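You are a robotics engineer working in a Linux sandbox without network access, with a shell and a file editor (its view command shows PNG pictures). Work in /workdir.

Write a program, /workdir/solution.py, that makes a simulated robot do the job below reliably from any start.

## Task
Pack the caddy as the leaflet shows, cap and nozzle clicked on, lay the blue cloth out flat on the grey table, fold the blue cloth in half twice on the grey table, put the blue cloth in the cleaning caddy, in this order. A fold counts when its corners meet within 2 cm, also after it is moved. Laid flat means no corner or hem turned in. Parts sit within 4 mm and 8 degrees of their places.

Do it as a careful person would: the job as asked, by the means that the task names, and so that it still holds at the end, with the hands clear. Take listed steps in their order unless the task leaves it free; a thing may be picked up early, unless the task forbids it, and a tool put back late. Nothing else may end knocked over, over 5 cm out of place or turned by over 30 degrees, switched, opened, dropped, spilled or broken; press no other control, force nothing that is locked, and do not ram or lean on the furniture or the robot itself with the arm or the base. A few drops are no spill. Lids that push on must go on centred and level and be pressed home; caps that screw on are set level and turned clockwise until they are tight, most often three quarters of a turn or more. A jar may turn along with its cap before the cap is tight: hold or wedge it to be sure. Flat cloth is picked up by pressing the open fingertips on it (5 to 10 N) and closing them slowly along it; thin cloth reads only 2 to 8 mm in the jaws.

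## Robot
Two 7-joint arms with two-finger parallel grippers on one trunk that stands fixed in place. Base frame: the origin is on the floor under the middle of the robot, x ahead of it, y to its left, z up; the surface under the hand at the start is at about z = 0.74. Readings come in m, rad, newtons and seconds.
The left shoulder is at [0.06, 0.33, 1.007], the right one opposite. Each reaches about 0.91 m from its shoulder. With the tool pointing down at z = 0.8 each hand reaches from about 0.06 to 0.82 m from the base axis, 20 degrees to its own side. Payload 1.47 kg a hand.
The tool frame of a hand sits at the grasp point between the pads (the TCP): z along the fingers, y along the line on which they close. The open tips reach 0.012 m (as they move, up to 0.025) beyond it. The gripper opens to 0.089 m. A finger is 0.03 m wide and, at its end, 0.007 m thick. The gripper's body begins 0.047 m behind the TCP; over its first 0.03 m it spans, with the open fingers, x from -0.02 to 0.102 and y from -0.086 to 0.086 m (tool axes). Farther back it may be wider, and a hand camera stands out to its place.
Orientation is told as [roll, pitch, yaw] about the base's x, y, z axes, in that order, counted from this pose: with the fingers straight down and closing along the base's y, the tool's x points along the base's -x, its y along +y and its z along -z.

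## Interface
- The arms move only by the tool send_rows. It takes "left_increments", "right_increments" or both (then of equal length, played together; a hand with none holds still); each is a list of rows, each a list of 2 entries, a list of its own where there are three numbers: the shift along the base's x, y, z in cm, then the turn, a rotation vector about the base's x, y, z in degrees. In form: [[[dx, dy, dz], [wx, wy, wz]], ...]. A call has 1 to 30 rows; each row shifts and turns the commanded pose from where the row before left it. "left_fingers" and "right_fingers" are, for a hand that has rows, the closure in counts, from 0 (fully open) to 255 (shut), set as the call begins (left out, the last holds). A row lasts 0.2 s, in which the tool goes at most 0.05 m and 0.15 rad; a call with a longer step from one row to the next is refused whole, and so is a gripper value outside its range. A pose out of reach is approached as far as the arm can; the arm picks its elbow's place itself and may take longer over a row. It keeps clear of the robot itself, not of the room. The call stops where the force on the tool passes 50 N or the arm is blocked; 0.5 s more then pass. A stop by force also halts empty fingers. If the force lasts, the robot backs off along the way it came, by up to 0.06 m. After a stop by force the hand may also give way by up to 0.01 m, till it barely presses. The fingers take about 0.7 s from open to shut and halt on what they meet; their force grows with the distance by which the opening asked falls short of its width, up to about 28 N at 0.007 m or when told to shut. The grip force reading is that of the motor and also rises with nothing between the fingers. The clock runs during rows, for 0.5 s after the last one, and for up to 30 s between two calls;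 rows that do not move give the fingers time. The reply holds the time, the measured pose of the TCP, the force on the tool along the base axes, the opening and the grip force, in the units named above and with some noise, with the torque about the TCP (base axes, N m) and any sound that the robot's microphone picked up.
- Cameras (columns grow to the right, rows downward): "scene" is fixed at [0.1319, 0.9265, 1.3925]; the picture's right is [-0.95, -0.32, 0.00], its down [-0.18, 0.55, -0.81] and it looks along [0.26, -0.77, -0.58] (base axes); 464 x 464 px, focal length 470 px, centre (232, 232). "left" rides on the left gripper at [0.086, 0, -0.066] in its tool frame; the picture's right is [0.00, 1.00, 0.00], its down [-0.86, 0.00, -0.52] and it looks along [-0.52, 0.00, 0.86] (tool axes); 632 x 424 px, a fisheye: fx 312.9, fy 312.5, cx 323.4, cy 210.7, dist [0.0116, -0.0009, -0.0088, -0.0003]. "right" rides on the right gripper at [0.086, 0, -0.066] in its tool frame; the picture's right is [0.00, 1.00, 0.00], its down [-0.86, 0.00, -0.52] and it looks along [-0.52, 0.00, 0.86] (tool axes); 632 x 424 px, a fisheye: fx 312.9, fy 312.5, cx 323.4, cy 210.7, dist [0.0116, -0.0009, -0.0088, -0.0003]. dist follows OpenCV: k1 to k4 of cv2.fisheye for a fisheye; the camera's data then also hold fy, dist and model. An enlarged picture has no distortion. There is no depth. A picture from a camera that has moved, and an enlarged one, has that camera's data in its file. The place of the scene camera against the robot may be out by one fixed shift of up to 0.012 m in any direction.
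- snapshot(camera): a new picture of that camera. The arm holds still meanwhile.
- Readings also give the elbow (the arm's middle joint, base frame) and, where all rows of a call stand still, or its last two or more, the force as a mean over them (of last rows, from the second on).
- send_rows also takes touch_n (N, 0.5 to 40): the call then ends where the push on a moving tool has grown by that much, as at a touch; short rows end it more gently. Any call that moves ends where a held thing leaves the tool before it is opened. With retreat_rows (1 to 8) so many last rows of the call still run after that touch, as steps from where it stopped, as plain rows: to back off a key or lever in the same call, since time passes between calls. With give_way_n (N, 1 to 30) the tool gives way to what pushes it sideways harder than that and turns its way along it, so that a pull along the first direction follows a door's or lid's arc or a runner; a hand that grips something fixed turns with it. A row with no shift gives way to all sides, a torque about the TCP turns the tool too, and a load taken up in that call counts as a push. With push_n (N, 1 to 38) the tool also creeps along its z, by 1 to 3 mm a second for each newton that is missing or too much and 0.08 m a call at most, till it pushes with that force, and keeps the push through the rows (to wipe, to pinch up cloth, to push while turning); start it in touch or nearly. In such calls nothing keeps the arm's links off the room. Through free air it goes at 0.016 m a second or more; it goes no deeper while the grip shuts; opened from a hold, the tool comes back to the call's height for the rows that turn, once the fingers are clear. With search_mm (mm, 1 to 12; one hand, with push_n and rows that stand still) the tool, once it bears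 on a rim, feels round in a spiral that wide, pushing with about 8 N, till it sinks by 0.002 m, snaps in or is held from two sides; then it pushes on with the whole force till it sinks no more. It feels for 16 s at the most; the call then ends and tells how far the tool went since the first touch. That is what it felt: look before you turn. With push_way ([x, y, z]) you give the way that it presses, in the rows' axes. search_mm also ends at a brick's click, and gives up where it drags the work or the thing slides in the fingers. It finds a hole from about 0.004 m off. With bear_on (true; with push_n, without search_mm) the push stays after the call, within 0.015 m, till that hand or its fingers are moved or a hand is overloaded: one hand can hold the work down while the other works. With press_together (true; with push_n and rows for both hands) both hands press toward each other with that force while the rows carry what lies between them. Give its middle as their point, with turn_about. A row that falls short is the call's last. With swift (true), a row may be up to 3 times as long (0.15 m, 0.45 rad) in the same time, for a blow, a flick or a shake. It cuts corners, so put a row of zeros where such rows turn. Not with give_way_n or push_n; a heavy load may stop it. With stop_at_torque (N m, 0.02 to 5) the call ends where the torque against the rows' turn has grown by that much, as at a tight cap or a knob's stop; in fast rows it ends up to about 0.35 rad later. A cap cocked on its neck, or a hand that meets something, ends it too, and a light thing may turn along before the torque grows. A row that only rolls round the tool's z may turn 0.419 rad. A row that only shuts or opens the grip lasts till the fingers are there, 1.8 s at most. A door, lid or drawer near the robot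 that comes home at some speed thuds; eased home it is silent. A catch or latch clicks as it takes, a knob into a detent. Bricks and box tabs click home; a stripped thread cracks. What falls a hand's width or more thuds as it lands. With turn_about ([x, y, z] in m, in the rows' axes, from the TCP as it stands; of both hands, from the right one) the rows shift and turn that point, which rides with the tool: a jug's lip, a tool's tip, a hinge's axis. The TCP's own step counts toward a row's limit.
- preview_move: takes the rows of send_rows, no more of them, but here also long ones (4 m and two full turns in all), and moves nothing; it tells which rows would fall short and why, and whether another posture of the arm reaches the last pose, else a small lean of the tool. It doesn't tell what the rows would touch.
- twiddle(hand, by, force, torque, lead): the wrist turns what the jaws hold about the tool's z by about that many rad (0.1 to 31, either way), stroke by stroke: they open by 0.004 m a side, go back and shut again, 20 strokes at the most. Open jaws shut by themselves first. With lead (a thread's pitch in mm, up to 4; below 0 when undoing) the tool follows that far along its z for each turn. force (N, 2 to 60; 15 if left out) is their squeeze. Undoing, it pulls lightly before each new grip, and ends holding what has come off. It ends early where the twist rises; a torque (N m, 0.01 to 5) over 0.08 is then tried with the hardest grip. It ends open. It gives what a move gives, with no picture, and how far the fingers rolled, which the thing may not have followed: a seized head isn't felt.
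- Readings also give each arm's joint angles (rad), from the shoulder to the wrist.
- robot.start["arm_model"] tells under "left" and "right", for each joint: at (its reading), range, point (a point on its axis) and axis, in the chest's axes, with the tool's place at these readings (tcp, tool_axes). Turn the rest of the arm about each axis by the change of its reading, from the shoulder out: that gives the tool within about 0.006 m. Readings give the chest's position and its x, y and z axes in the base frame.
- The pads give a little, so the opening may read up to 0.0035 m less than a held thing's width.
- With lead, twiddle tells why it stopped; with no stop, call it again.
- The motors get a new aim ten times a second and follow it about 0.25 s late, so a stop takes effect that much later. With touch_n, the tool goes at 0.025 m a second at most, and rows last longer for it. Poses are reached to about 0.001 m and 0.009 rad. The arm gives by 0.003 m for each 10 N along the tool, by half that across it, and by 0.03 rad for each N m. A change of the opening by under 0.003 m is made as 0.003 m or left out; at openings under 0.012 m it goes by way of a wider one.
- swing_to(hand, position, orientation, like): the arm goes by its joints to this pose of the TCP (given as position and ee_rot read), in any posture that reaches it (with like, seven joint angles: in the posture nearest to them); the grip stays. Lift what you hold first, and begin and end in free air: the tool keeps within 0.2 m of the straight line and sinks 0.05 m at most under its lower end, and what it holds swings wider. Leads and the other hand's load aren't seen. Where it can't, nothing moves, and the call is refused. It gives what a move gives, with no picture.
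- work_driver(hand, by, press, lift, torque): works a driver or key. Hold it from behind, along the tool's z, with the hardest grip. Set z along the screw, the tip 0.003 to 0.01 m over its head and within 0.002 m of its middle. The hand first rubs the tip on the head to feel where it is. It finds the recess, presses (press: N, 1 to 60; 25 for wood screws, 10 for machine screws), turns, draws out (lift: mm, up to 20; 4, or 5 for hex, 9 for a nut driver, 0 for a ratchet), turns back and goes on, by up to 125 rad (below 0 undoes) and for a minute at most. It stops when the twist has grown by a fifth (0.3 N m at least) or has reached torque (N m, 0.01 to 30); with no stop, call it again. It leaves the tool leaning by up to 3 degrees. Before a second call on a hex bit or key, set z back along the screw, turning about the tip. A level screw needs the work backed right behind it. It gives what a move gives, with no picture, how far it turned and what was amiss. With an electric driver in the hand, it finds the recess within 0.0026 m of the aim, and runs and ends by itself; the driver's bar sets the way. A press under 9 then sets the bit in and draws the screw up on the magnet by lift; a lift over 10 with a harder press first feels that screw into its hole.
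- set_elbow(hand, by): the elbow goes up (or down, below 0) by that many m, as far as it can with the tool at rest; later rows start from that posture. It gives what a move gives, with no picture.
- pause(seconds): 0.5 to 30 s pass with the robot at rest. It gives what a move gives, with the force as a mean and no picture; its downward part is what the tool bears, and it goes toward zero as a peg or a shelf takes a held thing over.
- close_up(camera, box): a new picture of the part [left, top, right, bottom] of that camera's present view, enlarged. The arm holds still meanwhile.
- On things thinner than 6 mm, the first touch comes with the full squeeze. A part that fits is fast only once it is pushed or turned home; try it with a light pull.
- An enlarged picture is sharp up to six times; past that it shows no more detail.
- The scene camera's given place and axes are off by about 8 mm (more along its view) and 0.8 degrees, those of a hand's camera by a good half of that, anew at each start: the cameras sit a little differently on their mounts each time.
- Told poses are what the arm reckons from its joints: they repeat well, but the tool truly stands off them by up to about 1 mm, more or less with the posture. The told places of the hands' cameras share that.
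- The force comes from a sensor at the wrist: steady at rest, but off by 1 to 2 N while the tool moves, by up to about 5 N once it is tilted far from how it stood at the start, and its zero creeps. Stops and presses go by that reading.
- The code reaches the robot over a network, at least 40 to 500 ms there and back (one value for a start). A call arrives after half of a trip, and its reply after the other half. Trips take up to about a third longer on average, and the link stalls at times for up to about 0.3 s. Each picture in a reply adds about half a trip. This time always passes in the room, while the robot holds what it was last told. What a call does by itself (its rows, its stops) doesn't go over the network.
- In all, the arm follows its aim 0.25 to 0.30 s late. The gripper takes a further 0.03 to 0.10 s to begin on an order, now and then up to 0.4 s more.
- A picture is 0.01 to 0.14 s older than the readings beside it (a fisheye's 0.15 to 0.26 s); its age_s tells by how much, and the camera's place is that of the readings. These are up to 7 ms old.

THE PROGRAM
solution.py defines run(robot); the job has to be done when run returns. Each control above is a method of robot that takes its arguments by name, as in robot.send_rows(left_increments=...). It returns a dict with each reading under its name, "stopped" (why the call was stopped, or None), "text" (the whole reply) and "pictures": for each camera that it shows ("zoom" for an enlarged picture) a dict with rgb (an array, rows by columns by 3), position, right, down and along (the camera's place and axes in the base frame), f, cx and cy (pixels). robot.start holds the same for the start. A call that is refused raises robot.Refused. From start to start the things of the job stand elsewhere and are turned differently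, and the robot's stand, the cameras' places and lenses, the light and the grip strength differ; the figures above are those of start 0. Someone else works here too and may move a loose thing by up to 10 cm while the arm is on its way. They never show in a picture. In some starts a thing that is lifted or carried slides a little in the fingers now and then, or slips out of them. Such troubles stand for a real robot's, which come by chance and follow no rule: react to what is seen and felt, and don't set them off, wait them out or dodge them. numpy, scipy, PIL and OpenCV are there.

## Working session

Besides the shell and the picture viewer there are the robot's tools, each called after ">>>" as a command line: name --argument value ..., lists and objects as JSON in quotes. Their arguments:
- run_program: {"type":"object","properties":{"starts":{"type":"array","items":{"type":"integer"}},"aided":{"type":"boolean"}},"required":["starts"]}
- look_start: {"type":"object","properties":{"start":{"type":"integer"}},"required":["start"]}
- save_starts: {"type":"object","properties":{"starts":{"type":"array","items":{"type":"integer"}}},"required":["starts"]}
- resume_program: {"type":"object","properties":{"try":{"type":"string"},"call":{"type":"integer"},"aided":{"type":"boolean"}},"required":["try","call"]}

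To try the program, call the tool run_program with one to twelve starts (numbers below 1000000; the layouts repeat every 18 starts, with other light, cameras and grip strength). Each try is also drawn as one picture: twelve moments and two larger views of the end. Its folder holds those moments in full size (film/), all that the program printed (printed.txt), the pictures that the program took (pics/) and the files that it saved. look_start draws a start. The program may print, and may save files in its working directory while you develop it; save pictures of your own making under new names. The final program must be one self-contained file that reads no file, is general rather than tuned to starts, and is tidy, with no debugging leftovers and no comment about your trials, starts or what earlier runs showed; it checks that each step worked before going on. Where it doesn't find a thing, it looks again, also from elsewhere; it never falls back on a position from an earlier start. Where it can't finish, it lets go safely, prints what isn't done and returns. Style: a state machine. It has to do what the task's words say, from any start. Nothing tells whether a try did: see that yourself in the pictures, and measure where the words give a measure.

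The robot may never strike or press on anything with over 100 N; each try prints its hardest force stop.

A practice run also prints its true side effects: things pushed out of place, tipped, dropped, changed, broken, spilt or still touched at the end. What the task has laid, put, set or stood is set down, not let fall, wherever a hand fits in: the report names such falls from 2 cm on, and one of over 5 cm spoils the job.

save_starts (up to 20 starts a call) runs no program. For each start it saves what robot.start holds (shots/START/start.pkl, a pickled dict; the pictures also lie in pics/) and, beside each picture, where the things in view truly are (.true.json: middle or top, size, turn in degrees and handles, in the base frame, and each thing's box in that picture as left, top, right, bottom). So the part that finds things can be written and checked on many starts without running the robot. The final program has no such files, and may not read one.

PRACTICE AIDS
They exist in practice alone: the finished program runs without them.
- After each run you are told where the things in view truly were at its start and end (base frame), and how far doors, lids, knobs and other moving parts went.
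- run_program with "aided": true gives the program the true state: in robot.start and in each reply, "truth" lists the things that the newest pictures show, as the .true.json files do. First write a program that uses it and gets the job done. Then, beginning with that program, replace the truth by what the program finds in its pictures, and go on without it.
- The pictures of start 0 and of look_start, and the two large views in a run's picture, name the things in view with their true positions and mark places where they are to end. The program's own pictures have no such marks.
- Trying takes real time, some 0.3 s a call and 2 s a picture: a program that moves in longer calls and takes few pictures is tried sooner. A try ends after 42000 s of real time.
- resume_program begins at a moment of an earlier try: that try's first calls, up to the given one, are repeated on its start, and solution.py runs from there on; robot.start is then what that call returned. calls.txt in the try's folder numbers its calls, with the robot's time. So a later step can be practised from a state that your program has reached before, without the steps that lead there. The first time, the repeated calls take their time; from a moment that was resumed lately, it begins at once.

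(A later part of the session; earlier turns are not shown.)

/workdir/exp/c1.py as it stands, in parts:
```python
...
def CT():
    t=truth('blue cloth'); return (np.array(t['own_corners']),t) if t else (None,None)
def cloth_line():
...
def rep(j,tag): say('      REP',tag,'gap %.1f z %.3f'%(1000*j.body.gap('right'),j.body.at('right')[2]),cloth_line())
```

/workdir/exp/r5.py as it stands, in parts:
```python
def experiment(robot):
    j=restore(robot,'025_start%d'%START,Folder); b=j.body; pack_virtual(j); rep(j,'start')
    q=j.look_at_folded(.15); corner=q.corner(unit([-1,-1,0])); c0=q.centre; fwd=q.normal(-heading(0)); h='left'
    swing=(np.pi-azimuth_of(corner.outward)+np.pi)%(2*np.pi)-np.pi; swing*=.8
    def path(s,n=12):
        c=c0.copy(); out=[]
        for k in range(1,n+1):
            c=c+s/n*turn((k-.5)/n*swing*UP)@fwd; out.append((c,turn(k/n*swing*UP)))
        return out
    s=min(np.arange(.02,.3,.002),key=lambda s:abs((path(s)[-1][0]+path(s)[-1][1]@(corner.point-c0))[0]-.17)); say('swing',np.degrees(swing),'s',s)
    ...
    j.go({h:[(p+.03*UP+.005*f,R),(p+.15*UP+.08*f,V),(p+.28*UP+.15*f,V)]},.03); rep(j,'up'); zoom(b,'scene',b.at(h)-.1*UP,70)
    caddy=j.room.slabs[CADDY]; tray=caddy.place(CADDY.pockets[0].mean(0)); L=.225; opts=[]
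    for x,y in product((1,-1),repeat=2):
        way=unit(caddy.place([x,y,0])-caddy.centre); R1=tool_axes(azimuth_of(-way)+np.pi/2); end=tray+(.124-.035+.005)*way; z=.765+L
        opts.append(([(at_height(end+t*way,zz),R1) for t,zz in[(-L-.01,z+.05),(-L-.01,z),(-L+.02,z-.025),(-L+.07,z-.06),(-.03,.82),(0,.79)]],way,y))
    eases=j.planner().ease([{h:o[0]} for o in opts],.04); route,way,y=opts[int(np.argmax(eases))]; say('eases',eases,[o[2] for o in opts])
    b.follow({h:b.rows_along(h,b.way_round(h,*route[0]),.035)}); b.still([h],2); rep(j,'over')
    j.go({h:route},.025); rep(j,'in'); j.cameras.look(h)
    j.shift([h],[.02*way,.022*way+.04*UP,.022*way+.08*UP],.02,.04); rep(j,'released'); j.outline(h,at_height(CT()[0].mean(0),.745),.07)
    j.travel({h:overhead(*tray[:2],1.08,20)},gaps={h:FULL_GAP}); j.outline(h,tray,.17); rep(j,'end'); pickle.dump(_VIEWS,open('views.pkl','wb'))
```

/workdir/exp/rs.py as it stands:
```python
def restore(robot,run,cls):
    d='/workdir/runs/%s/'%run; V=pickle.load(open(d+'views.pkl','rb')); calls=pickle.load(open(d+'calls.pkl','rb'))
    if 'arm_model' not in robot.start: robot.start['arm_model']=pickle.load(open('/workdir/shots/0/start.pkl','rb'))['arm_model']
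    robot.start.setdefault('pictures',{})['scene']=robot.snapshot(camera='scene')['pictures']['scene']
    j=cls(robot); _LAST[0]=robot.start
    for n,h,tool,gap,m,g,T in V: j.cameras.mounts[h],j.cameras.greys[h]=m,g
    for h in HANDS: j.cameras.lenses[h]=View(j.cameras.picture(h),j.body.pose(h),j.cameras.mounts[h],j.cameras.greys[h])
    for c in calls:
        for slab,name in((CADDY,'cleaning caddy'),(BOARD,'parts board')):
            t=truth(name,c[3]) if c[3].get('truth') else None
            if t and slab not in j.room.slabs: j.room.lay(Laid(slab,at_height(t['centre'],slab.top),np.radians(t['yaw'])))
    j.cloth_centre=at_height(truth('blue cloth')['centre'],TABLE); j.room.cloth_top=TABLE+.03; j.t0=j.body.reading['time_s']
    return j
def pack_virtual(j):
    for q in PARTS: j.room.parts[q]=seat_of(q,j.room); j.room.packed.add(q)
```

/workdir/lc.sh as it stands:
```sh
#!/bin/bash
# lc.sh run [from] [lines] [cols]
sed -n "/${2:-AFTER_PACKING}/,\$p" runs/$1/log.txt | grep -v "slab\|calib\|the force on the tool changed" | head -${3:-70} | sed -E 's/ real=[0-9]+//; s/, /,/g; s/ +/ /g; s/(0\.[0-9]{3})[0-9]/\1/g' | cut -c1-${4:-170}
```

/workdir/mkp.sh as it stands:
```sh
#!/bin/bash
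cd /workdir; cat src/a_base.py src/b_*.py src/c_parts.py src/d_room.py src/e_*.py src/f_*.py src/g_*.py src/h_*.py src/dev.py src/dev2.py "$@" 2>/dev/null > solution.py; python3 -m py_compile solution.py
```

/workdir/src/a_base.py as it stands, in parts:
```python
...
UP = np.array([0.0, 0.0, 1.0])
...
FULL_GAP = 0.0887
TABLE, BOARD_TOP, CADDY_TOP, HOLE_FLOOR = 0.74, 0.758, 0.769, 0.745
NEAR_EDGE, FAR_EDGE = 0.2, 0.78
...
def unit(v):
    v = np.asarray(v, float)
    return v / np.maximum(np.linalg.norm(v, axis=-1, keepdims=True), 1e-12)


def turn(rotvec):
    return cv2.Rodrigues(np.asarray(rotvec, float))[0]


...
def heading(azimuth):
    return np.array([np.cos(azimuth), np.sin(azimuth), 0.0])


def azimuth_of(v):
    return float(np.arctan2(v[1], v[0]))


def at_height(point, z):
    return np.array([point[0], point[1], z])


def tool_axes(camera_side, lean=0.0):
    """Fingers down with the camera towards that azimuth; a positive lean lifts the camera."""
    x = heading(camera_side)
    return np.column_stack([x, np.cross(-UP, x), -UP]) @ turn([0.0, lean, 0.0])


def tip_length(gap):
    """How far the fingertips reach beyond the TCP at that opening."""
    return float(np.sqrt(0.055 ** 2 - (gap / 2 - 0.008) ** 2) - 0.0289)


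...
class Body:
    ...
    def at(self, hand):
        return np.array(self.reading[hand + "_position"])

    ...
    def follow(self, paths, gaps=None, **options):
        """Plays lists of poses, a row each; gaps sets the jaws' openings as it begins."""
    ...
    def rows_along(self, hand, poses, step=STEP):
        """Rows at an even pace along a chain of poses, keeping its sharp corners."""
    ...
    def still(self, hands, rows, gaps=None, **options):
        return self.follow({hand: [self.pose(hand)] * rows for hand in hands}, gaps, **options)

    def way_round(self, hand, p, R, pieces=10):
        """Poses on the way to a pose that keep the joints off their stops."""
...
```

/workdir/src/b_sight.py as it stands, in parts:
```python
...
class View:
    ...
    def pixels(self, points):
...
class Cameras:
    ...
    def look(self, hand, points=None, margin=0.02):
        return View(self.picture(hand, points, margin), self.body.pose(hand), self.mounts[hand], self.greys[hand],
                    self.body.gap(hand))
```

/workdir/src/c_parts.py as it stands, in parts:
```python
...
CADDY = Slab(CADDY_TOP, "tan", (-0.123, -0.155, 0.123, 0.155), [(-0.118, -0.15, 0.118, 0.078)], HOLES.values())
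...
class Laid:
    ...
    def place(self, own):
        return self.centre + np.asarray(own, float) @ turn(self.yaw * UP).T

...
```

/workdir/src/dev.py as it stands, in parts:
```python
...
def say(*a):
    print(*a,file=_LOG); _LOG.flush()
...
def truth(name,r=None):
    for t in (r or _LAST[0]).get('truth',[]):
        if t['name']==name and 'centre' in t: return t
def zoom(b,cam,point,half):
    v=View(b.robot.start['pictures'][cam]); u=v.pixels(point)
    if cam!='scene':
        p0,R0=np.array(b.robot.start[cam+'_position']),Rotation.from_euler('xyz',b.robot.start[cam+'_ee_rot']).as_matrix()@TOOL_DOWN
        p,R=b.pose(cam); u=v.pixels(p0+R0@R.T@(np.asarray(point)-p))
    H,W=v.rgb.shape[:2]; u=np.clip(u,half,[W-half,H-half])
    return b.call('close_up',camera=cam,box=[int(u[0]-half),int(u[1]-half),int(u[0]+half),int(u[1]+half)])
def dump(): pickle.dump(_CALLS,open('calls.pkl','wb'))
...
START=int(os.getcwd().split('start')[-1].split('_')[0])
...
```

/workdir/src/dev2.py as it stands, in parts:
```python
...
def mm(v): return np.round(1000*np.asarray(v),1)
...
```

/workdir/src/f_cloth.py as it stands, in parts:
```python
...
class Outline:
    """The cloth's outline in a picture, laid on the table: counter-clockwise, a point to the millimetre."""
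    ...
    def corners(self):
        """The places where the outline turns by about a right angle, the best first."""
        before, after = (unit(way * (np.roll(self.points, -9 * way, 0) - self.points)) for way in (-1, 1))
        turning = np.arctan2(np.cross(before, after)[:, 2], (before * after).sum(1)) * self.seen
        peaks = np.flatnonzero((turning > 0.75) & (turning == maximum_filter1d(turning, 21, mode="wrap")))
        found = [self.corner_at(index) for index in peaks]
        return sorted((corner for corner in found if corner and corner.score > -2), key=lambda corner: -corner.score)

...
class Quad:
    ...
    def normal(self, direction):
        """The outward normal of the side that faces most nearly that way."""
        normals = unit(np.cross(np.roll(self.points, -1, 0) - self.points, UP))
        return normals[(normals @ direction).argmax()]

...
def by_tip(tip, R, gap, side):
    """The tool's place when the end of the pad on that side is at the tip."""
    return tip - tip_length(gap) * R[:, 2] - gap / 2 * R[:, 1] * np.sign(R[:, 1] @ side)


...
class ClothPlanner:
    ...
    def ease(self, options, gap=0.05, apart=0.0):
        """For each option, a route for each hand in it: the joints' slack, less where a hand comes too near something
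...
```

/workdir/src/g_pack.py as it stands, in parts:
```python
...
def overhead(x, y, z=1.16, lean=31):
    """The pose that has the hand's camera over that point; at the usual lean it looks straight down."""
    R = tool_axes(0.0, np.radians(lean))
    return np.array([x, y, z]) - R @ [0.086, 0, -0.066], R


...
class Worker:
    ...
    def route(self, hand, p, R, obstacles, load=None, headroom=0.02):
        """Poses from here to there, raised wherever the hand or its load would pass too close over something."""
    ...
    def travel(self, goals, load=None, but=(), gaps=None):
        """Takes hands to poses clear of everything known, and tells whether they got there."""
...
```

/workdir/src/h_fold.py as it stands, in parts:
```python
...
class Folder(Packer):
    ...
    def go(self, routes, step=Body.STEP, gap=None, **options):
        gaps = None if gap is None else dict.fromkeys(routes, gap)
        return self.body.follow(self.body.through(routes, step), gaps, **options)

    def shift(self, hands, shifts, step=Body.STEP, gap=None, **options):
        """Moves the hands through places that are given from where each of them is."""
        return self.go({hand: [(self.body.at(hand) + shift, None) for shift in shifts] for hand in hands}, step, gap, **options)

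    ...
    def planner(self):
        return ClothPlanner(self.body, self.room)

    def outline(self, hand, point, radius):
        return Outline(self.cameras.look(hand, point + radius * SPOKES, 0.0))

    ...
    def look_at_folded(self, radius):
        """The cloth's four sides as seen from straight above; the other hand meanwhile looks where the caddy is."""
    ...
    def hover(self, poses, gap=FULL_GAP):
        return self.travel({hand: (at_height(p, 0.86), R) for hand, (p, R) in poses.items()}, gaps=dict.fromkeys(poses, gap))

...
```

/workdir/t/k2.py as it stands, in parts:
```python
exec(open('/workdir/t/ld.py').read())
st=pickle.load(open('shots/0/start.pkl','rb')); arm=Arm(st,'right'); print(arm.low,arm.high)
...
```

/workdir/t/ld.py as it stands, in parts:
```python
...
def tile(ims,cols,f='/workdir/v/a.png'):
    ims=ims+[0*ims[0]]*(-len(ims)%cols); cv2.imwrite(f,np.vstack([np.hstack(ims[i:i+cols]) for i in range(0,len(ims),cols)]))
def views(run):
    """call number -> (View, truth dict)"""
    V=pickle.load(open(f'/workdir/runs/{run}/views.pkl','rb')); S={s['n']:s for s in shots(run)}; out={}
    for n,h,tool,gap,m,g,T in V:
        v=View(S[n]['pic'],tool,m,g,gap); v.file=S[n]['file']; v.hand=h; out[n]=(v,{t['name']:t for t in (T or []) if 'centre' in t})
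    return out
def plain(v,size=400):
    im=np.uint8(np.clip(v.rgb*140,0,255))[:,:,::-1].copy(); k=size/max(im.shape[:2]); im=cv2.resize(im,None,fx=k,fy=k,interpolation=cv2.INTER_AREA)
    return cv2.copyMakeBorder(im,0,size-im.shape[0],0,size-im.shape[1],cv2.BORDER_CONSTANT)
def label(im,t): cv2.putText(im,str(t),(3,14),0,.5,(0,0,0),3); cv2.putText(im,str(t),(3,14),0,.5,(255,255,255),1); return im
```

>>> run_program --starts '[0]' --aided true

```text
start 0: the program ran to its end; ended at 109 s after 104 calls; force stops 0; side effects: none; picture: runs/028_start0/film.png
truly, at the start (base frame, m): cleaning caddy middle [0.472, -0.429, 0.755], turned 90.0 degrees; screen spray middle [0.522, 0.172, 0.758], turned -156.0 degrees; keyboard brush middle [0.402, 0.252, 0.802], turned -66.0 degrees; air blower middle [0.544, 0.315, 0.805], turned 124.0 degrees; spray cap middle [0.347, 0.208, 0.773], turned 173.0 degrees; blower nozzle middle [0.436, 0.308, 0.764], turned -93.0 degrees; blue cloth middle [0.446, -0.007, 0.761], its own corners [[0.474, 0.104, 0.741], [0.386, -0.002, 0.741], [0.39, -0.12, 0.741], [0.54, 0.032, 0.744]], 24% lying open; grey table top [0.595, -0.085, 0.74], turned 90.0 degrees; cleaning caddy top [0.508, -0.429, 0.745], turned 90.0 degrees; parts board middle [0.402, 0.252, 0.753], turned -66.0 degrees
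truly, at the end (base frame, m): cleaning caddy middle [0.472, -0.429, 0.755], turned 90.0 degrees; screen spray middle [0.522, 0.172, 0.758], turned -156.0 degrees; keyboard brush middle [0.402, 0.252, 0.802], turned -66.0 degrees; air blower middle [0.544, 0.315, 0.805], turned 124.0 degrees; spray cap middle [0.347, 0.208, 0.773], turned 173.0 degrees; blower nozzle middle [0.436, 0.308, 0.764], turned -93.0 degrees; blue cloth middle [0.446, -0.007, 0.761], its own corners [[0.474, 0.104, 0.741], [0.386, -0.002, 0.741], [0.39, -0.12, 0.741], [0.54, 0.032, 0.744]], 24% lying open; grey table top [0.595, -0.085, 0.74], turned 90.0 degrees; cleaning caddy top [0.508, -0.429, 0.745], turned 90.0 degrees; parts board middle [0.402, 0.252, 0.753], turned -66.0 degrees
```

```bash
cd /workdir; cut -c1-600 runs/028_start0/log.txt
```

```text
right hand would fall short: row 11, 12, 13, 14, 15, 16, 17, 18, 19, 20, 21, 22, 23, 24, 25 (row 11: the arm would meet the robot's body; short by 0.004 m and 0.0 rad; no clear posture reaches the last pose from here)
gap 20 lean 20 az 0 cam 1 J4 2.49: x0.160 0.740 x0.175 0.736 x0.190 ok x0.200 ok
gap 20 lean 30 az 0 cam 1 J4 2.49: x0.160 0.742 x0.175 0.738 x0.190 0.720 x0.200 ok
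gap 20 lean 45 az 0 cam 1 J4 2.48: x0.160 0.744 x0.175 0.744 x0.190 0.730 x0.200 0.728
gap 20 lean 45 az 0 cam -1 J4 2.47: x0.160 0.744 x0.175 0.744 x0.190 0.730 x0.200 0.728
gap 20 lean 30 az 45 cam 1 J4 2.75: x0.160 0.742 x0.175 0.742 x0.190 0.714 x0.200 ok
gap 20 lean 45 az 45 cam 1 J4 2.74: x0.160 0.744 x0.175 0.744 x0.190 0.728 x0.200 0.728
gap 20 lean 45 az -45 cam -1 J4 2.28: x0.160 0.744 x0.175 0.744 x0.190 0.728 x0.200 0.728
gap 20 lean 45 az 70 cam 1 J4 3.01: x0.160 0.744 x0.175 0.744 x0.190 0.728 x0.200 ok
gap 20 lean 45 az -70 cam -1 J4 2.08: x0.160 0.744 x0.175 0.744 x0.190 0.728 x0.200 0.718
gap 20 lean 30 az -70 cam -1 J4 2.26: x0.160 0.742 x0.175 0.742 x0.190 ok x0.200 ok
right hand would fall short: row 10, 11, 12, 13, 14, 15, 16, 17, 18, 19, 20, 21, 22, 23, 24, 25 (row 10: the arm would meet the robot's body; short by 0.003 m and 0.0 rad; no clear posture reaches the last pose from here)
gap 35 lean 20 az 0 cam 1 J4 2.50: x0.160 0.742 x0.175 0.736 x0.190 ok x0.200 ok
gap 35 lean 30 az 0 cam 1 J4 2.50: x0.160 0.742 x0.175 0.740 x0.190 0.720 x0.200 ok
gap 35 lean 45 az 0 cam 1 J4 2.48: x0.160 0.744 x0.175 0.744 x0.190 0.730 x0.200 0.726
gap 35 lean 45 az 0 cam -1 J4 2.48: x0.160 0.744 x0.175 0.744 x0.190 0.730 x0.200 0.726
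gap 35 lean 30 az 45 cam 1 J4 2.77: x0.160 0.742 x0.175 0.742 x0.190 0.714 x0.200 ok
gap 35 lean 45 az 45 cam 1 J4 2.82: x0.160 0.744 x0.175 0.744 x0.190 0.728 x0.200 0.726
gap 35 lean 45 az -45 cam -1 J4 2.28: x0.160 0.744 x0.175 0.744 x0.190 0.728 x0.200 0.726
gap 35 lean 45 az 70 cam 1 J4 3.01: x0.160 0.744 x0.175 0.744 x0.190 0.726 x0.200 0.714
gap 35 lean 45 az -70 cam -1 J4 2.08: x0.160 0.744 x0.175 0.744 x0.190 0.726 x0.200 0.714
gap 35 lean 30 az -70 cam -1 J4 2.26: x0.160 0.742 x0.175 0.742 x0.190 ok x0.200 ok
```

```bash
cd /workdir; python3 - <<'E'
import cv2,numpy as np
ims=[cv2.resize(cv2.imread('runs/027_start23/pics/%s_zoom.png'%n),(400,400)) for n in('090','097','101','105')]
cv2.imwrite('v/a.png',np.hstack(ims))
E
```

```text
(no output)
```

View /workdir/v/a.png

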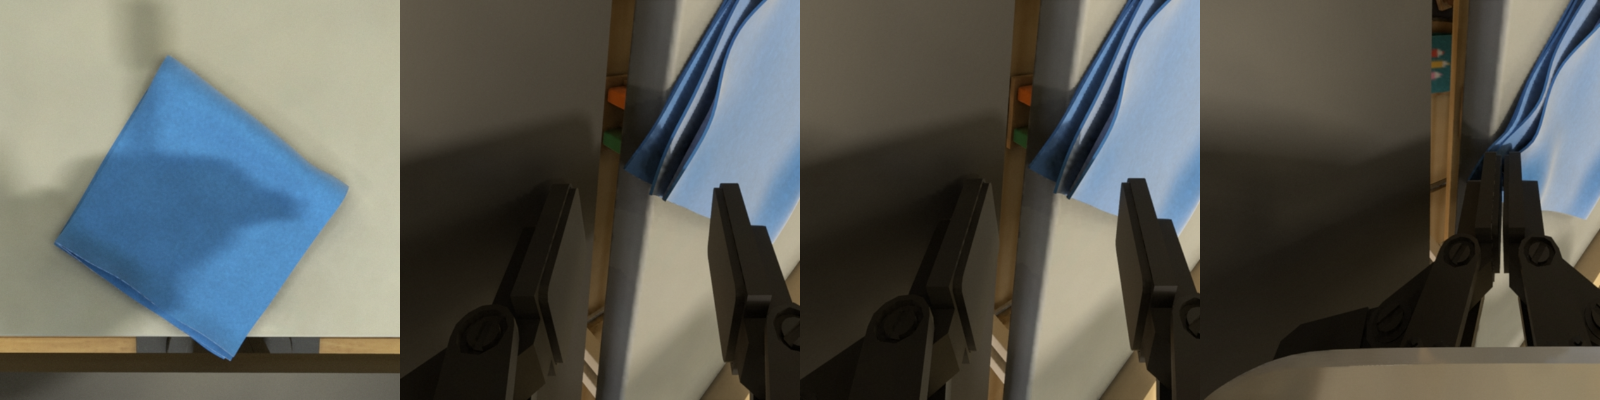

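```bash
cd /workdir; cat > exp/r7.py <<'E'
def slide(j,q,over):
    h='left'; fwd=q.normal(-heading(0)); c0=q.centre; z=TABLE+tip_length(FULL_GAP)+.0015; R=tool_axes(0)
    far=[q.corner(heading(a)).point for a in(.8,-.8)]; near=[q.corner(-heading(a)).point for a in(.8,-.8)]
    depth=((far[0]+far[1]-near[0]-near[1])/2)@-fwd; mid=(far[0]+far[1])/2; R0=tool_axes(azimuth_of(-fwd))
    p=at_height(mid-.027*fwd,z); j.hover({h:(p,R0)}); j.go({h:[(p+.02*UP,R0),(p,R0),(p,R0)]},.02)
    end=np.array([NEAR_EDGE-over+depth+.015,mid[1]+.5*fwd[1]*(mid[0]-.36),z]); touch=at_height(mid-.015*fwd,z)
    j.go({h:[(touch,R0),(touch+.6*(end-touch),R),(end,R)]},.012); say('depth',depth); rep(j,'pushed')
    j.shift([h],[.012*heading(0),.012*heading(0)+.12*UP])
def edge_grip(j,corner,lean=38,gap=.06,inside=.011,pics=True):
    b=j.body; h='right'; f=heading(0); R=turn(np.radians(lean)*np.cross(f,UP))@tool_axes(-np.pi/2); y=corner[1]+inside; xc=corner[0]
    def pose(x,z,g=gap): return by_tip(np.array([x,y,z]),R,g,-f),R
    t=np.tan(np.radians(lean)); x1=xc-.003; zlow=.726
    j.travel({h:pose(x1-.03,.82)},gaps={h:gap})
    j.go({h:[pose(x1-.012,.76),pose(x1-.002,.746)]},.02)
    j.go({h:[pose(x1,.7415),pose(min(x1+(.7415-zlow)*t+.002,.196),zlow),pose(.197,zlow+.002)]},.005,touch_n=4); say('tip',mm(b.at(h)-pose(.197,zlow+.002)[0])); rep(j,'under')
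    if pics: j.cameras.look(h,corner,.05)
    j.go({h:[pose(.1975,.742),pose(.203,.744)]},.006); rep(j,'raised')
    if pics: j.cameras.look(h,corner,.05)
    for g in(.04,.02,0): j.go({h:[pose(.203,.744,max(g,.006))]},gap=g)
    rep(j,'shut')
    if pics: j.cameras.look(h,corner,.05)
    return R
def stow(j,R,tilt=40,back=25,pics=True):
    b=j.body; h='right'; f=heading(0); p=b.at(h); V=tool_axes(-np.pi/2,np.radians(tilt)); d=unit([1,1,0])
    j.go({h:[(p+.03*UP+.005*f,R),(p+.15*UP+.08*d,V),(p+.28*UP+.15*d,V)]},.03); rep(j,'up')
    if pics: zoom(b,'scene',b.at(h)-.1*UP,70)
    caddy=j.room.slabs[CADDY]; tray=caddy.place([0,-.045,0]); L=.225; opts=[]
    for x,flip in product((1,-1),repeat=2):
        way=unit(caddy.place([x,-1,0])-caddy.centre); R1=tool_axes(azimuth_of(way)+flip*np.pi/2,np.radians(tilt)); end=tray+(.124-.03)*way; z=.765+L; aside=.02*unit(tray-caddy.centre)
        R2=turn(np.radians(back)*np.cross(UP,way))@R1; R2=R2 if R2[:,2]@way<0 else turn(-np.radians(back)*np.cross(UP,way))@R1
        opts.append(([(at_height(end+t*way+a*aside,zz),r) for t,zz,a,r in[(-L-.01,z+.05,1,R1),(-L-.01,z,1,R1),(-L+.02,z-.025,1,R1),(-L+.07,z-.06,.8,R1),(-.03,.815,0,R2),(.005,.785,0,R2)]],way,(x,flip)))
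    eases=j.planner().ease([{h:o[0]} for o in opts],.04); route,way,y=opts[int(np.argmax(eases))]; say('eases',eases,[o[2] for o in opts])
    b.follow({h:b.rows_along(h,b.way_round(h,*route[0]),.035)}); b.still([h],2); rep(j,'over')
    j.go({h:route},.025); rep(j,'in')
    if pics: j.cameras.look(h)
    j.shift([h],[.012*way+.004*UP,.03*way+.03*UP,.03*way+.08*UP],.015,.035); rep(j,'released')
    j.travel({h:overhead(*tray[:2],1.08,20)},gaps={h:FULL_GAP}); j.outline(h,tray,.17); rep(j,'end')
def experiment(robot):
    j=restore(robot,'025_start%d'%START,Folder); b=j.body; pack_virtual(j); rep(j,'start')
    slide(j,j.look_at_folded(.15),.017); j.cloth_centre=at_height(truth('blue cloth')['centre'],TABLE)
    corner=j.look_at_folded(.15).corner(unit([-1,-1,0])).point; say('corner',corner); j.travel({'left':overhead(.42,.36)})
    stow(j,edge_grip(j,corner)); pickle.dump(_VIEWS,open('views.pkl','wb'))
E
cat > t/pv.py <<'E'
import sys,glob,cv2,numpy as np,os
# pv.py run cols size idx...   (indices into the sorted picture list)
fs=sorted(glob.glob('/workdir/runs/%s/pics/*.png'%sys.argv[1])); cols,size=int(sys.argv[2]),int(sys.argv[3]); ims=[]
for i in sys.argv[4:]:
    f=fs[int(i)]; im=cv2.imread(f); k=size/max(im.shape[:2]); im=cv2.resize(im,None,fx=k,fy=k,interpolation=cv2.INTER_AREA); im=cv2.copyMakeBorder(im,0,size-im.shape[0],0,size-im.shape[1],0)
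    cv2.putText(im,os.path.basename(f)[:-4],(3,14),0,.5,(255,255,255),1); ims.append(im)
ims+=[0*ims[0]]*(-len(ims)%cols); cv2.imwrite('/workdir/v/a.png',np.vstack([np.hstack(ims[i:i+cols]) for i in range(0,len(ims),cols)]))
E
./mkp.sh exp/c1.py exp/rs.py exp/r7.py
```

```text
(no output)
```

>>> resume_program --try "025_start23" --call 57 --aided true

```text
start 23: the program ran to its end; ended at 175 s after 34 calls; force stops 0; side effects: none; picture: runs/029_start23/film.png
truly, at the start (base frame, m): cleaning caddy middle [0.417, -0.348, 0.755], turned 25.0 degrees; screen spray middle [0.561, 0.254, 0.758], turned -175.0 degrees; keyboard brush middle [0.393, 0.349, 0.802], turned -86.0 degrees; air blower middle [0.533, 0.464, 0.766], turned -2.0 degrees; spray cap middle [0.336, 0.379, 0.773], turned 66.0 degrees; blower nozzle middle [0.205, 0.307, 0.746], turned -29.0 degrees; blue cloth middle [0.45, 0.09, 0.759], its own corners [[0.491, 0.197, 0.741], [0.421, 0.1, 0.741], [0.368, -0.042, 0.741], [0.555, 0.11, 0.742]], 26% lying open; grey table top [0.595, 0.015, 0.74], turned 90.0 degrees; cleaning caddy top [0.432, -0.381, 0.745], turned 25.0 degrees; parts board middle [0.393, 0.349, 0.753], turned -86.0 degrees
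truly, at the end (base frame, m): cleaning caddy middle [0.417, -0.348, 0.755], turned 25.0 degrees; screen spray middle [0.561, 0.254, 0.758], turned -175.0 degrees; keyboard brush middle [0.393, 0.349, 0.802], turned -86.0 degrees; air blower middle [0.533, 0.464, 0.766], turned -2.0 degrees; spray cap middle [0.336, 0.379, 0.773], turned 66.0 degrees; blower nozzle middle [0.205, 0.307, 0.746], turned -29.0 degrees; blue cloth middle [0.451, -0.381, 0.753], its own corners [[0.556, -0.423, 0.749], [0.559, -0.415, 0.756], [0.556, -0.411, 0.759], [0.557, -0.417, 0.746]], 24% lying open; grey table top [0.595, 0.015, 0.74], turned 90.0 degrees; cleaning caddy top [0.432, -0.381, 0.745], turned 25.0 degrees; parts board middle [0.393, 0.349, 0.753], turned -86.0 degrees
```

```bash
cd /workdir; ./lc.sh 029_start23 "REP start" 50 190; python3 t/pv.py 029_start23 3 420 -6 -5 -4 -3 -2 -1
```

```text
 REP start gap 88.7 z 1.059 open 0.27 top 20 SPREAD xy 9 3d 17 [[-5,2,2],[-1,-2,13],[4,-2,16],[2,3,0]] at [286 -43 741]
 quad len [177 180 180 180] dents [0 3 0 1] tips [2 1 4 2] ['--','--','C0[-3 -5]','--'] #5
depth 0.1781408974772583
 REP pushed gap 88.7 z 1.060 open 0.25 top 20 SPREAD xy 10 3d 17 [[-6,2,2],[-1,-3,13],[5,-2,16],[2,3,0]] at [196 -66 741]
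 quad len [175 181 180 180] dents [1 2 0 1] tips [1 2 4 2] ['--','--','C0[-2 -6]','--'] #12
corner [ 0.188 -0.070 0.742 ]
tip [-0.3 0.7 -0.8]
 REP under gap 60.5 z 0.763 open 0.26 top 19 SPREAD xy 10 3d 17 [[-6,2,2],[-1,-3,13],[5,-2,16],[2,3,0]] at [196 -66 741]
 REP raised gap 60.1 z 0.781 open 0.25 top 23 SPREAD xy 7 3d 12 [[-4,1,7],[1,-2,11],[3,-2,11],[0,3,0]] at [200 -64 752]
 REP shut gap 4.7 z 0.768 open 0.25 top 20 SPREAD xy 6 3d 9 [[-2,1,6],[-2,-2,7],[1,-3,6],[3,3,0]] at [198 -63 753]
 #25 send_rows TEXT right hand out of reach,approached as far as the arm can: row 8 (row 8: joint 1 at its end (1 is at the shoulder); short by 0.016 m and 0.105 rad)
 REP up gap 4.0 z 0.886 open 0.17 top 140 SPREAD xy 4 3d 9 [[-1,2,7],[0,0,9],[1,-2,8],[0,1,0]] at [235 -29 871]
eases [ 0.3 -0.5 -0.5 -0.5] [(1,1),(1,-1),(-1,1),(-1,-1)]
 REP over gap 4.0 z 1.039 open 0.08 top 296 SPREAD xy 10 3d 12 [[-1,-5,7],[1,3,10],[1,5,9],[0,-4,0]] at [ 320 -344 1026]
 REP in gap 4.0 z 0.785 open 0.23 top 42 SPREAD xy 10 3d 12 [[-2,-5,6],[2,3,10],[2,5,9],[-3,-2,0]] at [ 535 -410 772]
 REP released gap 35.3 z 0.865 open 0.24 top 37 SPREAD xy 12 3d 15 [[-1,-7,3],[2,2,10],[-1,6,13],[0,-1,0]] at [ 557 -416 746]
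 REP end gap 88.7 z 0.989 open 0.24 top 37 SPREAD xy 12 3d 15 [[-1,-7,3],[2,2,10],[-1,6,13],[0,-1,0]] at [ 557 -416 746]
```

View /workdir/v/a.png

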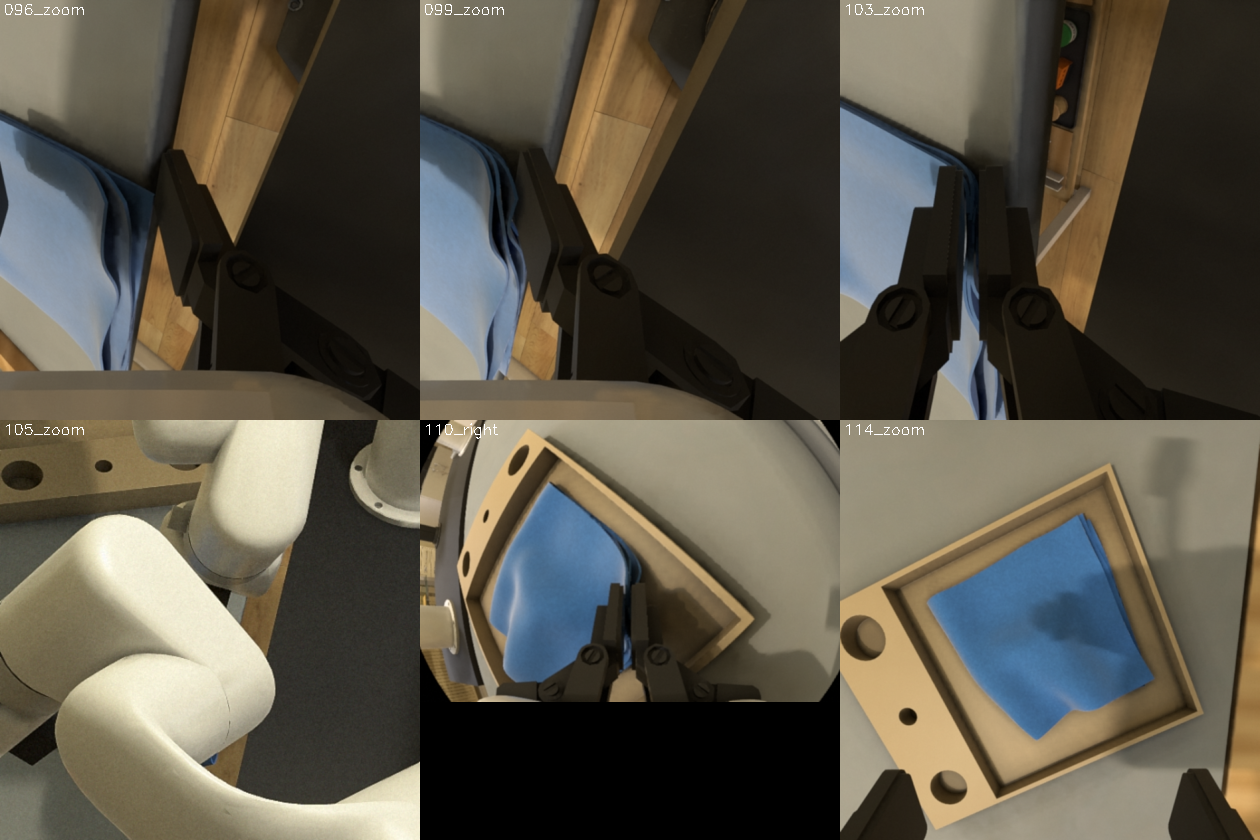

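```bash
cd /workdir; for s in 18 19 20 24 29; do echo "== $s"; ./lc.sh 025_start$s AFTER_PACKING 26 150 | grep -v "AFTER_P"; done
```

```text
== 18
#10 t=12 FIND_CORNERS gaps 88.8 88.8 apart 729 open 0.24 top 73 C [[474,104,1],[386,-2,1],[390,-120,1],[540,32,4]]
 pair -0.13 way 1 C0[1 0] s0.55 / C2[1 1] s0.36 hem 442
 pair 0.08 way -1 C0[1 0] s0.55 / C2[1 1] s0.36 hem 383
 pair 0.19 way 1 C0[1 0] s0.55 / -- s-0.35 hem 356
 pair -0.68 way 1 C3[ 0 -1] s-1.04 / C2[1 1] s0.36 hem 320
#15 t=22 LAY_OUT gaps 88.8 88.8 apart 300 open 0.24 top 73 C [[474,104,1],[386,-2,1],[390,-120,1],[540,32,4]]
 corner left C0[0 0] s0.30 #17
 corner right -- s-0.86 #18
 holds [('l',2.4,0.767)]
 holds [('r',1.9,0.767)]
#23 t=47 DRAW_OUT gaps 1.9 1.9 apart 349 open 0.20 top 385 C [[218,137,354],[195,-38,74],[143,-294,302],[266,-99,201]]
#25 t=52 CHECK_FLAT gaps 49.9 49.6 apart 345 open 0.63 top 48 C [[610,114,5],[300,-46,3],[491,-306,48],[559,-74,1]]
 quad len [418 350 30 498] dents [11 16 6 28] tips [59 15 18 74] ['--','C1[-13 -1]','--','C2[ 13 -19]'] #30
#30 t=59 FIND_CORNERS gaps 88.8 88.8 apart 340 open 0.63 top 48 C [[610,114,5],[300,-46,3],[491,-306,48],[559,-74,1]]
#35 t=63 DRAG_CLOTH gaps 88.8 88.8 apart 299 open 0.63 top 48 C [[610,114,5],[300,-46,3],[491,-306,48],[559,-74,1]]
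 corner left C0[3 0] s0.51 #38
 holds [('l',2.4,0.766)]
#43 t=89 FIND_CORNERS gaps 49.9 88.8 apart 1052 open 0.65 top 42 C [[644,318,1],[387,130,3],[567,-172,1],[634,100,1]]
#46 t=95 FIND_CORNERS gaps 88.8 88.8 apart 300 open 0.65 top 42 C [[644,318,1],[387,130,3],[567,-172,1],[634,100,1]]
 pair 0.78 way -1 C1[ 1 -1] s0.63 / C2[1 3] s0.65 hem 350
#51 t=99 LAY_OUT gaps 88.8 88.8 apart 299 open 0.65 top 42 C [[644,318,1],[387,130,3],[567,-172,1],[634,100,1]]
 corner left C1[-1 0] s0.60 #53
 corner right C2[1 2] s0.70 #54
 holds [('l',2.4,0.766)]
 holds [('r',2.4,0.766)]
== 19
#10 t=10 FIND_CORNERS gaps 88.8 88.8 apart 729 open 0.24 top 76 C [[445,136,1],[406,23,1],[403,-119,1],[537,71,2]]
 pair 0.42 way 1 C3[-1 1] s-0.37 / C2[1 2] s0.79 hem 300
 pair -0.35 way -1 -- s-0.55 / C2[1 2] s0.79 hem 257
 pair -0.85 way 1 -- s-0.55 / C3[1 4] s0.07 hem 234
 pair -0.42 way -1 C0[ 0 -1] s-0.71 / C2[1 2] s0.79 hem 332
#15 t=23 LAY_OUT gaps 88.8 88.8 apart 300 open 0.24 top 76 C [[445,136,1],[406,23,1],[403,-119,1],[537,71,2]]
 corner left None #17
 corner right C2[-1 2] s0.63 #18
#19 t=36 FIND_CORNERS gaps 40.0 40.0 apart 196 open 0.24 top 76 C [[445,136,1],[406,23,1],[403,-119,1],[537,71,2]]
 pair -0.09 way 1 C3[-1 1] s-0.38 / C2[0 2] s0.79 hem 301
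 pair -0.85 way -1 C0[ 0 -1] s-0.64 / C2[0 2] s0.79 hem 331
#24 t=42 LAY_OUT gaps 88.8 88.8 apart 299 open 0.24 top 76 C [[445,136,1],[406,23,1],[403,-119,1],[537,71,2]]
 corner left C0[0 0] s-0.35 #26
 corner right C2[-1 2] s0.56 #27
 holds [('l',0.0,0.769)]
 holds [('r',2.4,0.766)]
 corner left C0[0 1] s0.40 #33
 holds [('l',1.6,0.770)]
#38 t=72 DRAW_OUT gaps 1.6 2.4 apart 349 open 0.19 top 372 C [[714,311,211],[664,3,74],[712,-114,357],[724,176,222]]
#40 t=77 CHECK_FLAT gaps 50.8 50.0 apart 345 open 0.62 top 30 C [[460,314,30],[595,-1,9],[327,-116,5],[466,179,3]]
 quad len [157 346 288 367] dents [ 1 4 10 9] tips [ 6 20 30 16] ['C0[ 3 13]','--','C2[ 8 22]','C1[15 -8]'] #43
#43 t=81 FIND_CORNERS gaps 88.8 88.8 apart 407 open 0.62 top 30 C [[460,314,30],[595,-1,9],[327,-116,5],[466,179,3]]
 pair 0.88 way 1 C1[ 3 -4] s0.93 / C2[-4 0] s-0.05 hem 336
 pair -0.20 way 1 C1[ 3 -4] s0.93 / -- s-0.77 hem 385
 pair 1.18 way 1 C0[2 3] s0.59 / C1[4 3] s0.59 hem 344
== 20
#10 t=10 FIND_CORNERS gaps 89.0 89.0 apart 729 open 0.24 top 72 C [[472,76,1],[383,-19,1],[402,-145,1],[524,34,1]]
 pair 0.12 way -1 C0[-1 0] s0.24 / C2[-1 1] s0.74 hem 385
 pair 0.09 way -1 -- s-0.14 / C2[-1 1] s0.74 hem 304
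 pair -0.30 way -1 -- s-0.22 / C2[-1 1] s0.74 hem 239
#15 t=21 LAY_OUT gaps 89.0 89.0 apart 299 open 0.24 top 72 C [[472,76,1],[383,-19,1],[402,-145,1],[524,34,1]]
 corner left C0[-1 0] s0.10 #17
 corner right C2[0 1] s-0.26 #18
 holds [('l',0.0,0.769)]
 holds [('r',2.6,0.766)]
 corner left C0[-1 0] s-0.17 #24
 holds [('l',0.0,0.769)]
 #28 send_rows STOP stopped in row 4 (left hand): the held thing left the tool; the commanded pose is now the measured one
 corner left C0[-1 1] s0.30 #30
 holds [('l',3.2,0.769)]
 #34 send_rows STOP stopped in row 10 (left hand): the held thing left the tool; the commanded pose is now the measured one
#35 t=71 DRAW_OUT gaps 0.0 2.6 apart 350 open 0.17 top 373 C [[568,2,1],[753,-145,70],[732,-164,357],[717,-168,51]]
#37 t=77 CHECK_FLAT gaps 50.6 49.6 apart 345 open 0.43 top 55 C [[584,38,1],[637,-186,1],[334,-145,1],[631,-214,1]]
 quad None #42
#42 t=83 FIND_CORNERS gaps 89.0 89.0 apart 343 open 0.43 top 55 C [[584,38,1],[637,-186,1],[334,-145,1],[631,-214,1]]
 pair -0.39 way -1 C0[-1 1] s0.60 / C2[-8 4] s0.57 hem 444
#47 t=86 LAY_OUT gaps 89.0 89.0 apart 299 open 0.43 top 55 C [[584,38,1],[637,-186,1],[334,-145,1],[631,-214,1]]
 corner left C0[0 1] s0.45 #49
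 corner right C2[-5 -9] s-1.36 #50
 holds [('l',2.6,0.766)]
 holds [('r',2.6,0.765)]
== 24
#10 t=10 FIND_CORNERS gaps 88.8 88.8 apart 730 open 0.25 top 70 C [[434,34,1],[351,-59,1],[374,-185,1],[496,-16,1]]
 pair 0.25 way -1 -- s0.03 / C2[-1 0] s0.72 hem 289
 pair -0.29 way 1 C0[0 0] s-0.05 / C2[-1 0] s0.72 hem 435
 pair -0.01 way -1 C0[0 0] s-0.05 / C2[-1 0] s0.72 hem 370
 pair -0.72 way -1 -- s-0.50 / C2[-1 0] s0.72 hem 228
 pair 0.12 way 1 C3[8 0] s-0.60 / C2[-1 0] s0.72 hem 315
#15 t=21 LAY_OUT gaps 88.8 88.8 apart 299 open 0.25 top 70 C [[434,34,1],[351,-59,1],[374,-185,1],[496,-16,1]]
 corner left -- s-1.36 #17
 corner right C2[0 0] s-0.00 #18
 holds [('l',2.1,0.768)]
 holds [('r',2.3,0.766)]
#23 t=40 DRAW_OUT gaps 1.6 2.3 apart 349 open 0.14 top 377 C [[769,163,172],[659,-130,71],[687,-229,356],[727,62,241]]
#25 t=45 CHECK_FLAT gaps 49.9 49.9 apart 346 open 0.70 top 26 C [[519,221,1],[588,-125,1],[295,-185,1],[450,94,5]]
 quad len [204 342 303 359] dents [13 8 10 9] tips [ 7 8 21 16] ['C0[ 4 -3]','--','C2[ 2 16]','C1[10 -8]'] #28
#28 t=50 FIND_CORNERS gaps 88.8 88.8 apart 425 open 0.70 top 26 C [[519,221,1],[588,-125,1],[295,-185,1],[450,94,5]]
 pair 1.27 way 1 C0[-2 0] s0.63 / C1[-2 2] s0.63 hem 352
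 pair 0.09 way 1 C1[-1 2] s0.60 / C2[-9 -1] s-0.51 hem 329
#33 t=54 LAY_OUT gaps 88.8 88.8 apart 298 open 0.70 top 26 C [[519,221,1],[588,-125,1],[295,-185,1],[450,94,5]]
 corner left C0[0 0] s0.34 #35
 corner right C1[0 1] s0.07 #36
 holds [('l',2.3,0.766)]
 holds [('r',2.8,0.766)]
#41 t=74 DRAW_OUT gaps 2.3 2.8 apart 319 open 0.06 top 368 C [[197,162,353],[197,-192,353],[178,-197,35],[177,143,35]]
#43 t=79 CHECK_FLAT gaps 49.9 50.4 apart 316 open 1.00 top 8 C [[602,159,1],[602,-191,1],[250,-201,1],[252,148,1]]
 quad len [353 352 354 355] dents [5 3 5 1] tips [3 8 4 6] ['C0[-1 1]','C3[-4 6]','C2[-3 3]','C1[-1 -5]'] #46
== 29
#10 t=11 FIND_CORNERS gaps 88.8 88.8 apart 728 open 0.25 top 71 C [[395,85,1],[307,3,1],[332,-136,1],[456,43,1]]
 pair 0.34 way 1 C0[-2 0] s0.48 / C2[-2 -1] s0.74 hem 428
 pair 0.50 way -1 C0[-2 0] s0.48 / C2[-2 -1] s0.74 hem 373
 pair 0.49 way -1 -- s0.25 / C2[-2 -1] s0.74 hem 293
#15 t=23 LAY_OUT gaps 88.8 88.8 apart 300 open 0.25 top 71 C [[395,85,1],[307,3,1],[332,-136,1],[456,43,1]]
 corner left C0[0 1] s0.48 #17
 corner right C2[-2 0] s0.10 #18
 holds [('l',0.0,0.769)]
 holds [('r',2.5,0.766)]
 corner left C0[0 0] s0.39 #24
 holds [('l',0.0,0.768)]
 #28 send_rows STOP stopped in row 4 (left hand): the held thing left the tool; the commanded pose is now the measured one
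 corner left C0[1 0] s0.21 #30
 holds [('l',3.1,0.769)]
#35 t=66 DRAW_OUT gaps 3.1 2.5 apart 305 open 0.23 top 375 C [[698,120,352],[602,-55,110],[700,-218,356],[730,77,307]]
#37 t=72 CHECK_FLAT gaps 50.4 50.4 apart 302 open 0.31 top 51 C [[325,124,1],[353,-88,1],[333,-218,1],[377,82,1]]
 quad None #42
#42 t=78 FIND_CORNERS gaps 88.8 88.5 apart 450 open 0.31 top 51 C [[325,124,1],[353,-88,1],[333,-218,1],[377,82,1]]
 pair -0.04 way 1 -- s0.52 / -- s0.05 hem 214
 pair 0.17 way 1 C0[-10 8] s0.01 / -- s0.49 hem 382
 pair -0.75 way -1 C0[-10 8] s0.01 / C2[-1 0] s0.18 hem 392
 pair -0.43 way -1 C0[-10 8] s0.01 / -- s0.05 hem 333
#47 t=82 LAY_OUT gaps 88.8 88.5 apart 300 open 0.31 top 51 C [[325,124,1],[353,-88,1],[333,-218,1],[377,82,1]]
 corner left C0[-15 11] s-1.28 #49
 corner right -- s-0.10 #50
```

```bash
cd /workdir; cat > t/k3.py <<'E'
exec(open('/workdir/t/ld.py').read())
ims=[]
for a in sys.argv[2:]:
    run,n=a.split(':'); v,T=views(run)[int(n)]; size=400; im=plain(v,size); k=size/max(v.size); o=Outline(v)
    for i,c in enumerate(T['blue cloth']['own_corners']):
        q=v.pixels(c)*k; cv2.putText(im,str(i),(int(q[0])+5,int(q[1])-5),0,.5,(0,255,255))
    for c in o.corners[:6]:
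        q=v.pixels(c.point)*k; cv2.circle(im,(int(q[0]),int(q[1])),3,(0,0,255),1); cv2.putText(im,'%.1f'%c.score,(int(q[0])-10,int(q[1])+15),0,.4,(0,0,255))
    ims.append(label(im,a[4:].replace('start','')))
tile(ims,int(sys.argv[1]))
E
python3 t/k3.py 4 025_start18:14 025_start19:14 025_start20:14 025_start24:14 025_start29:14 025_start34:14 025_start21:14 025_start23:14
```

```text
(no output)
```

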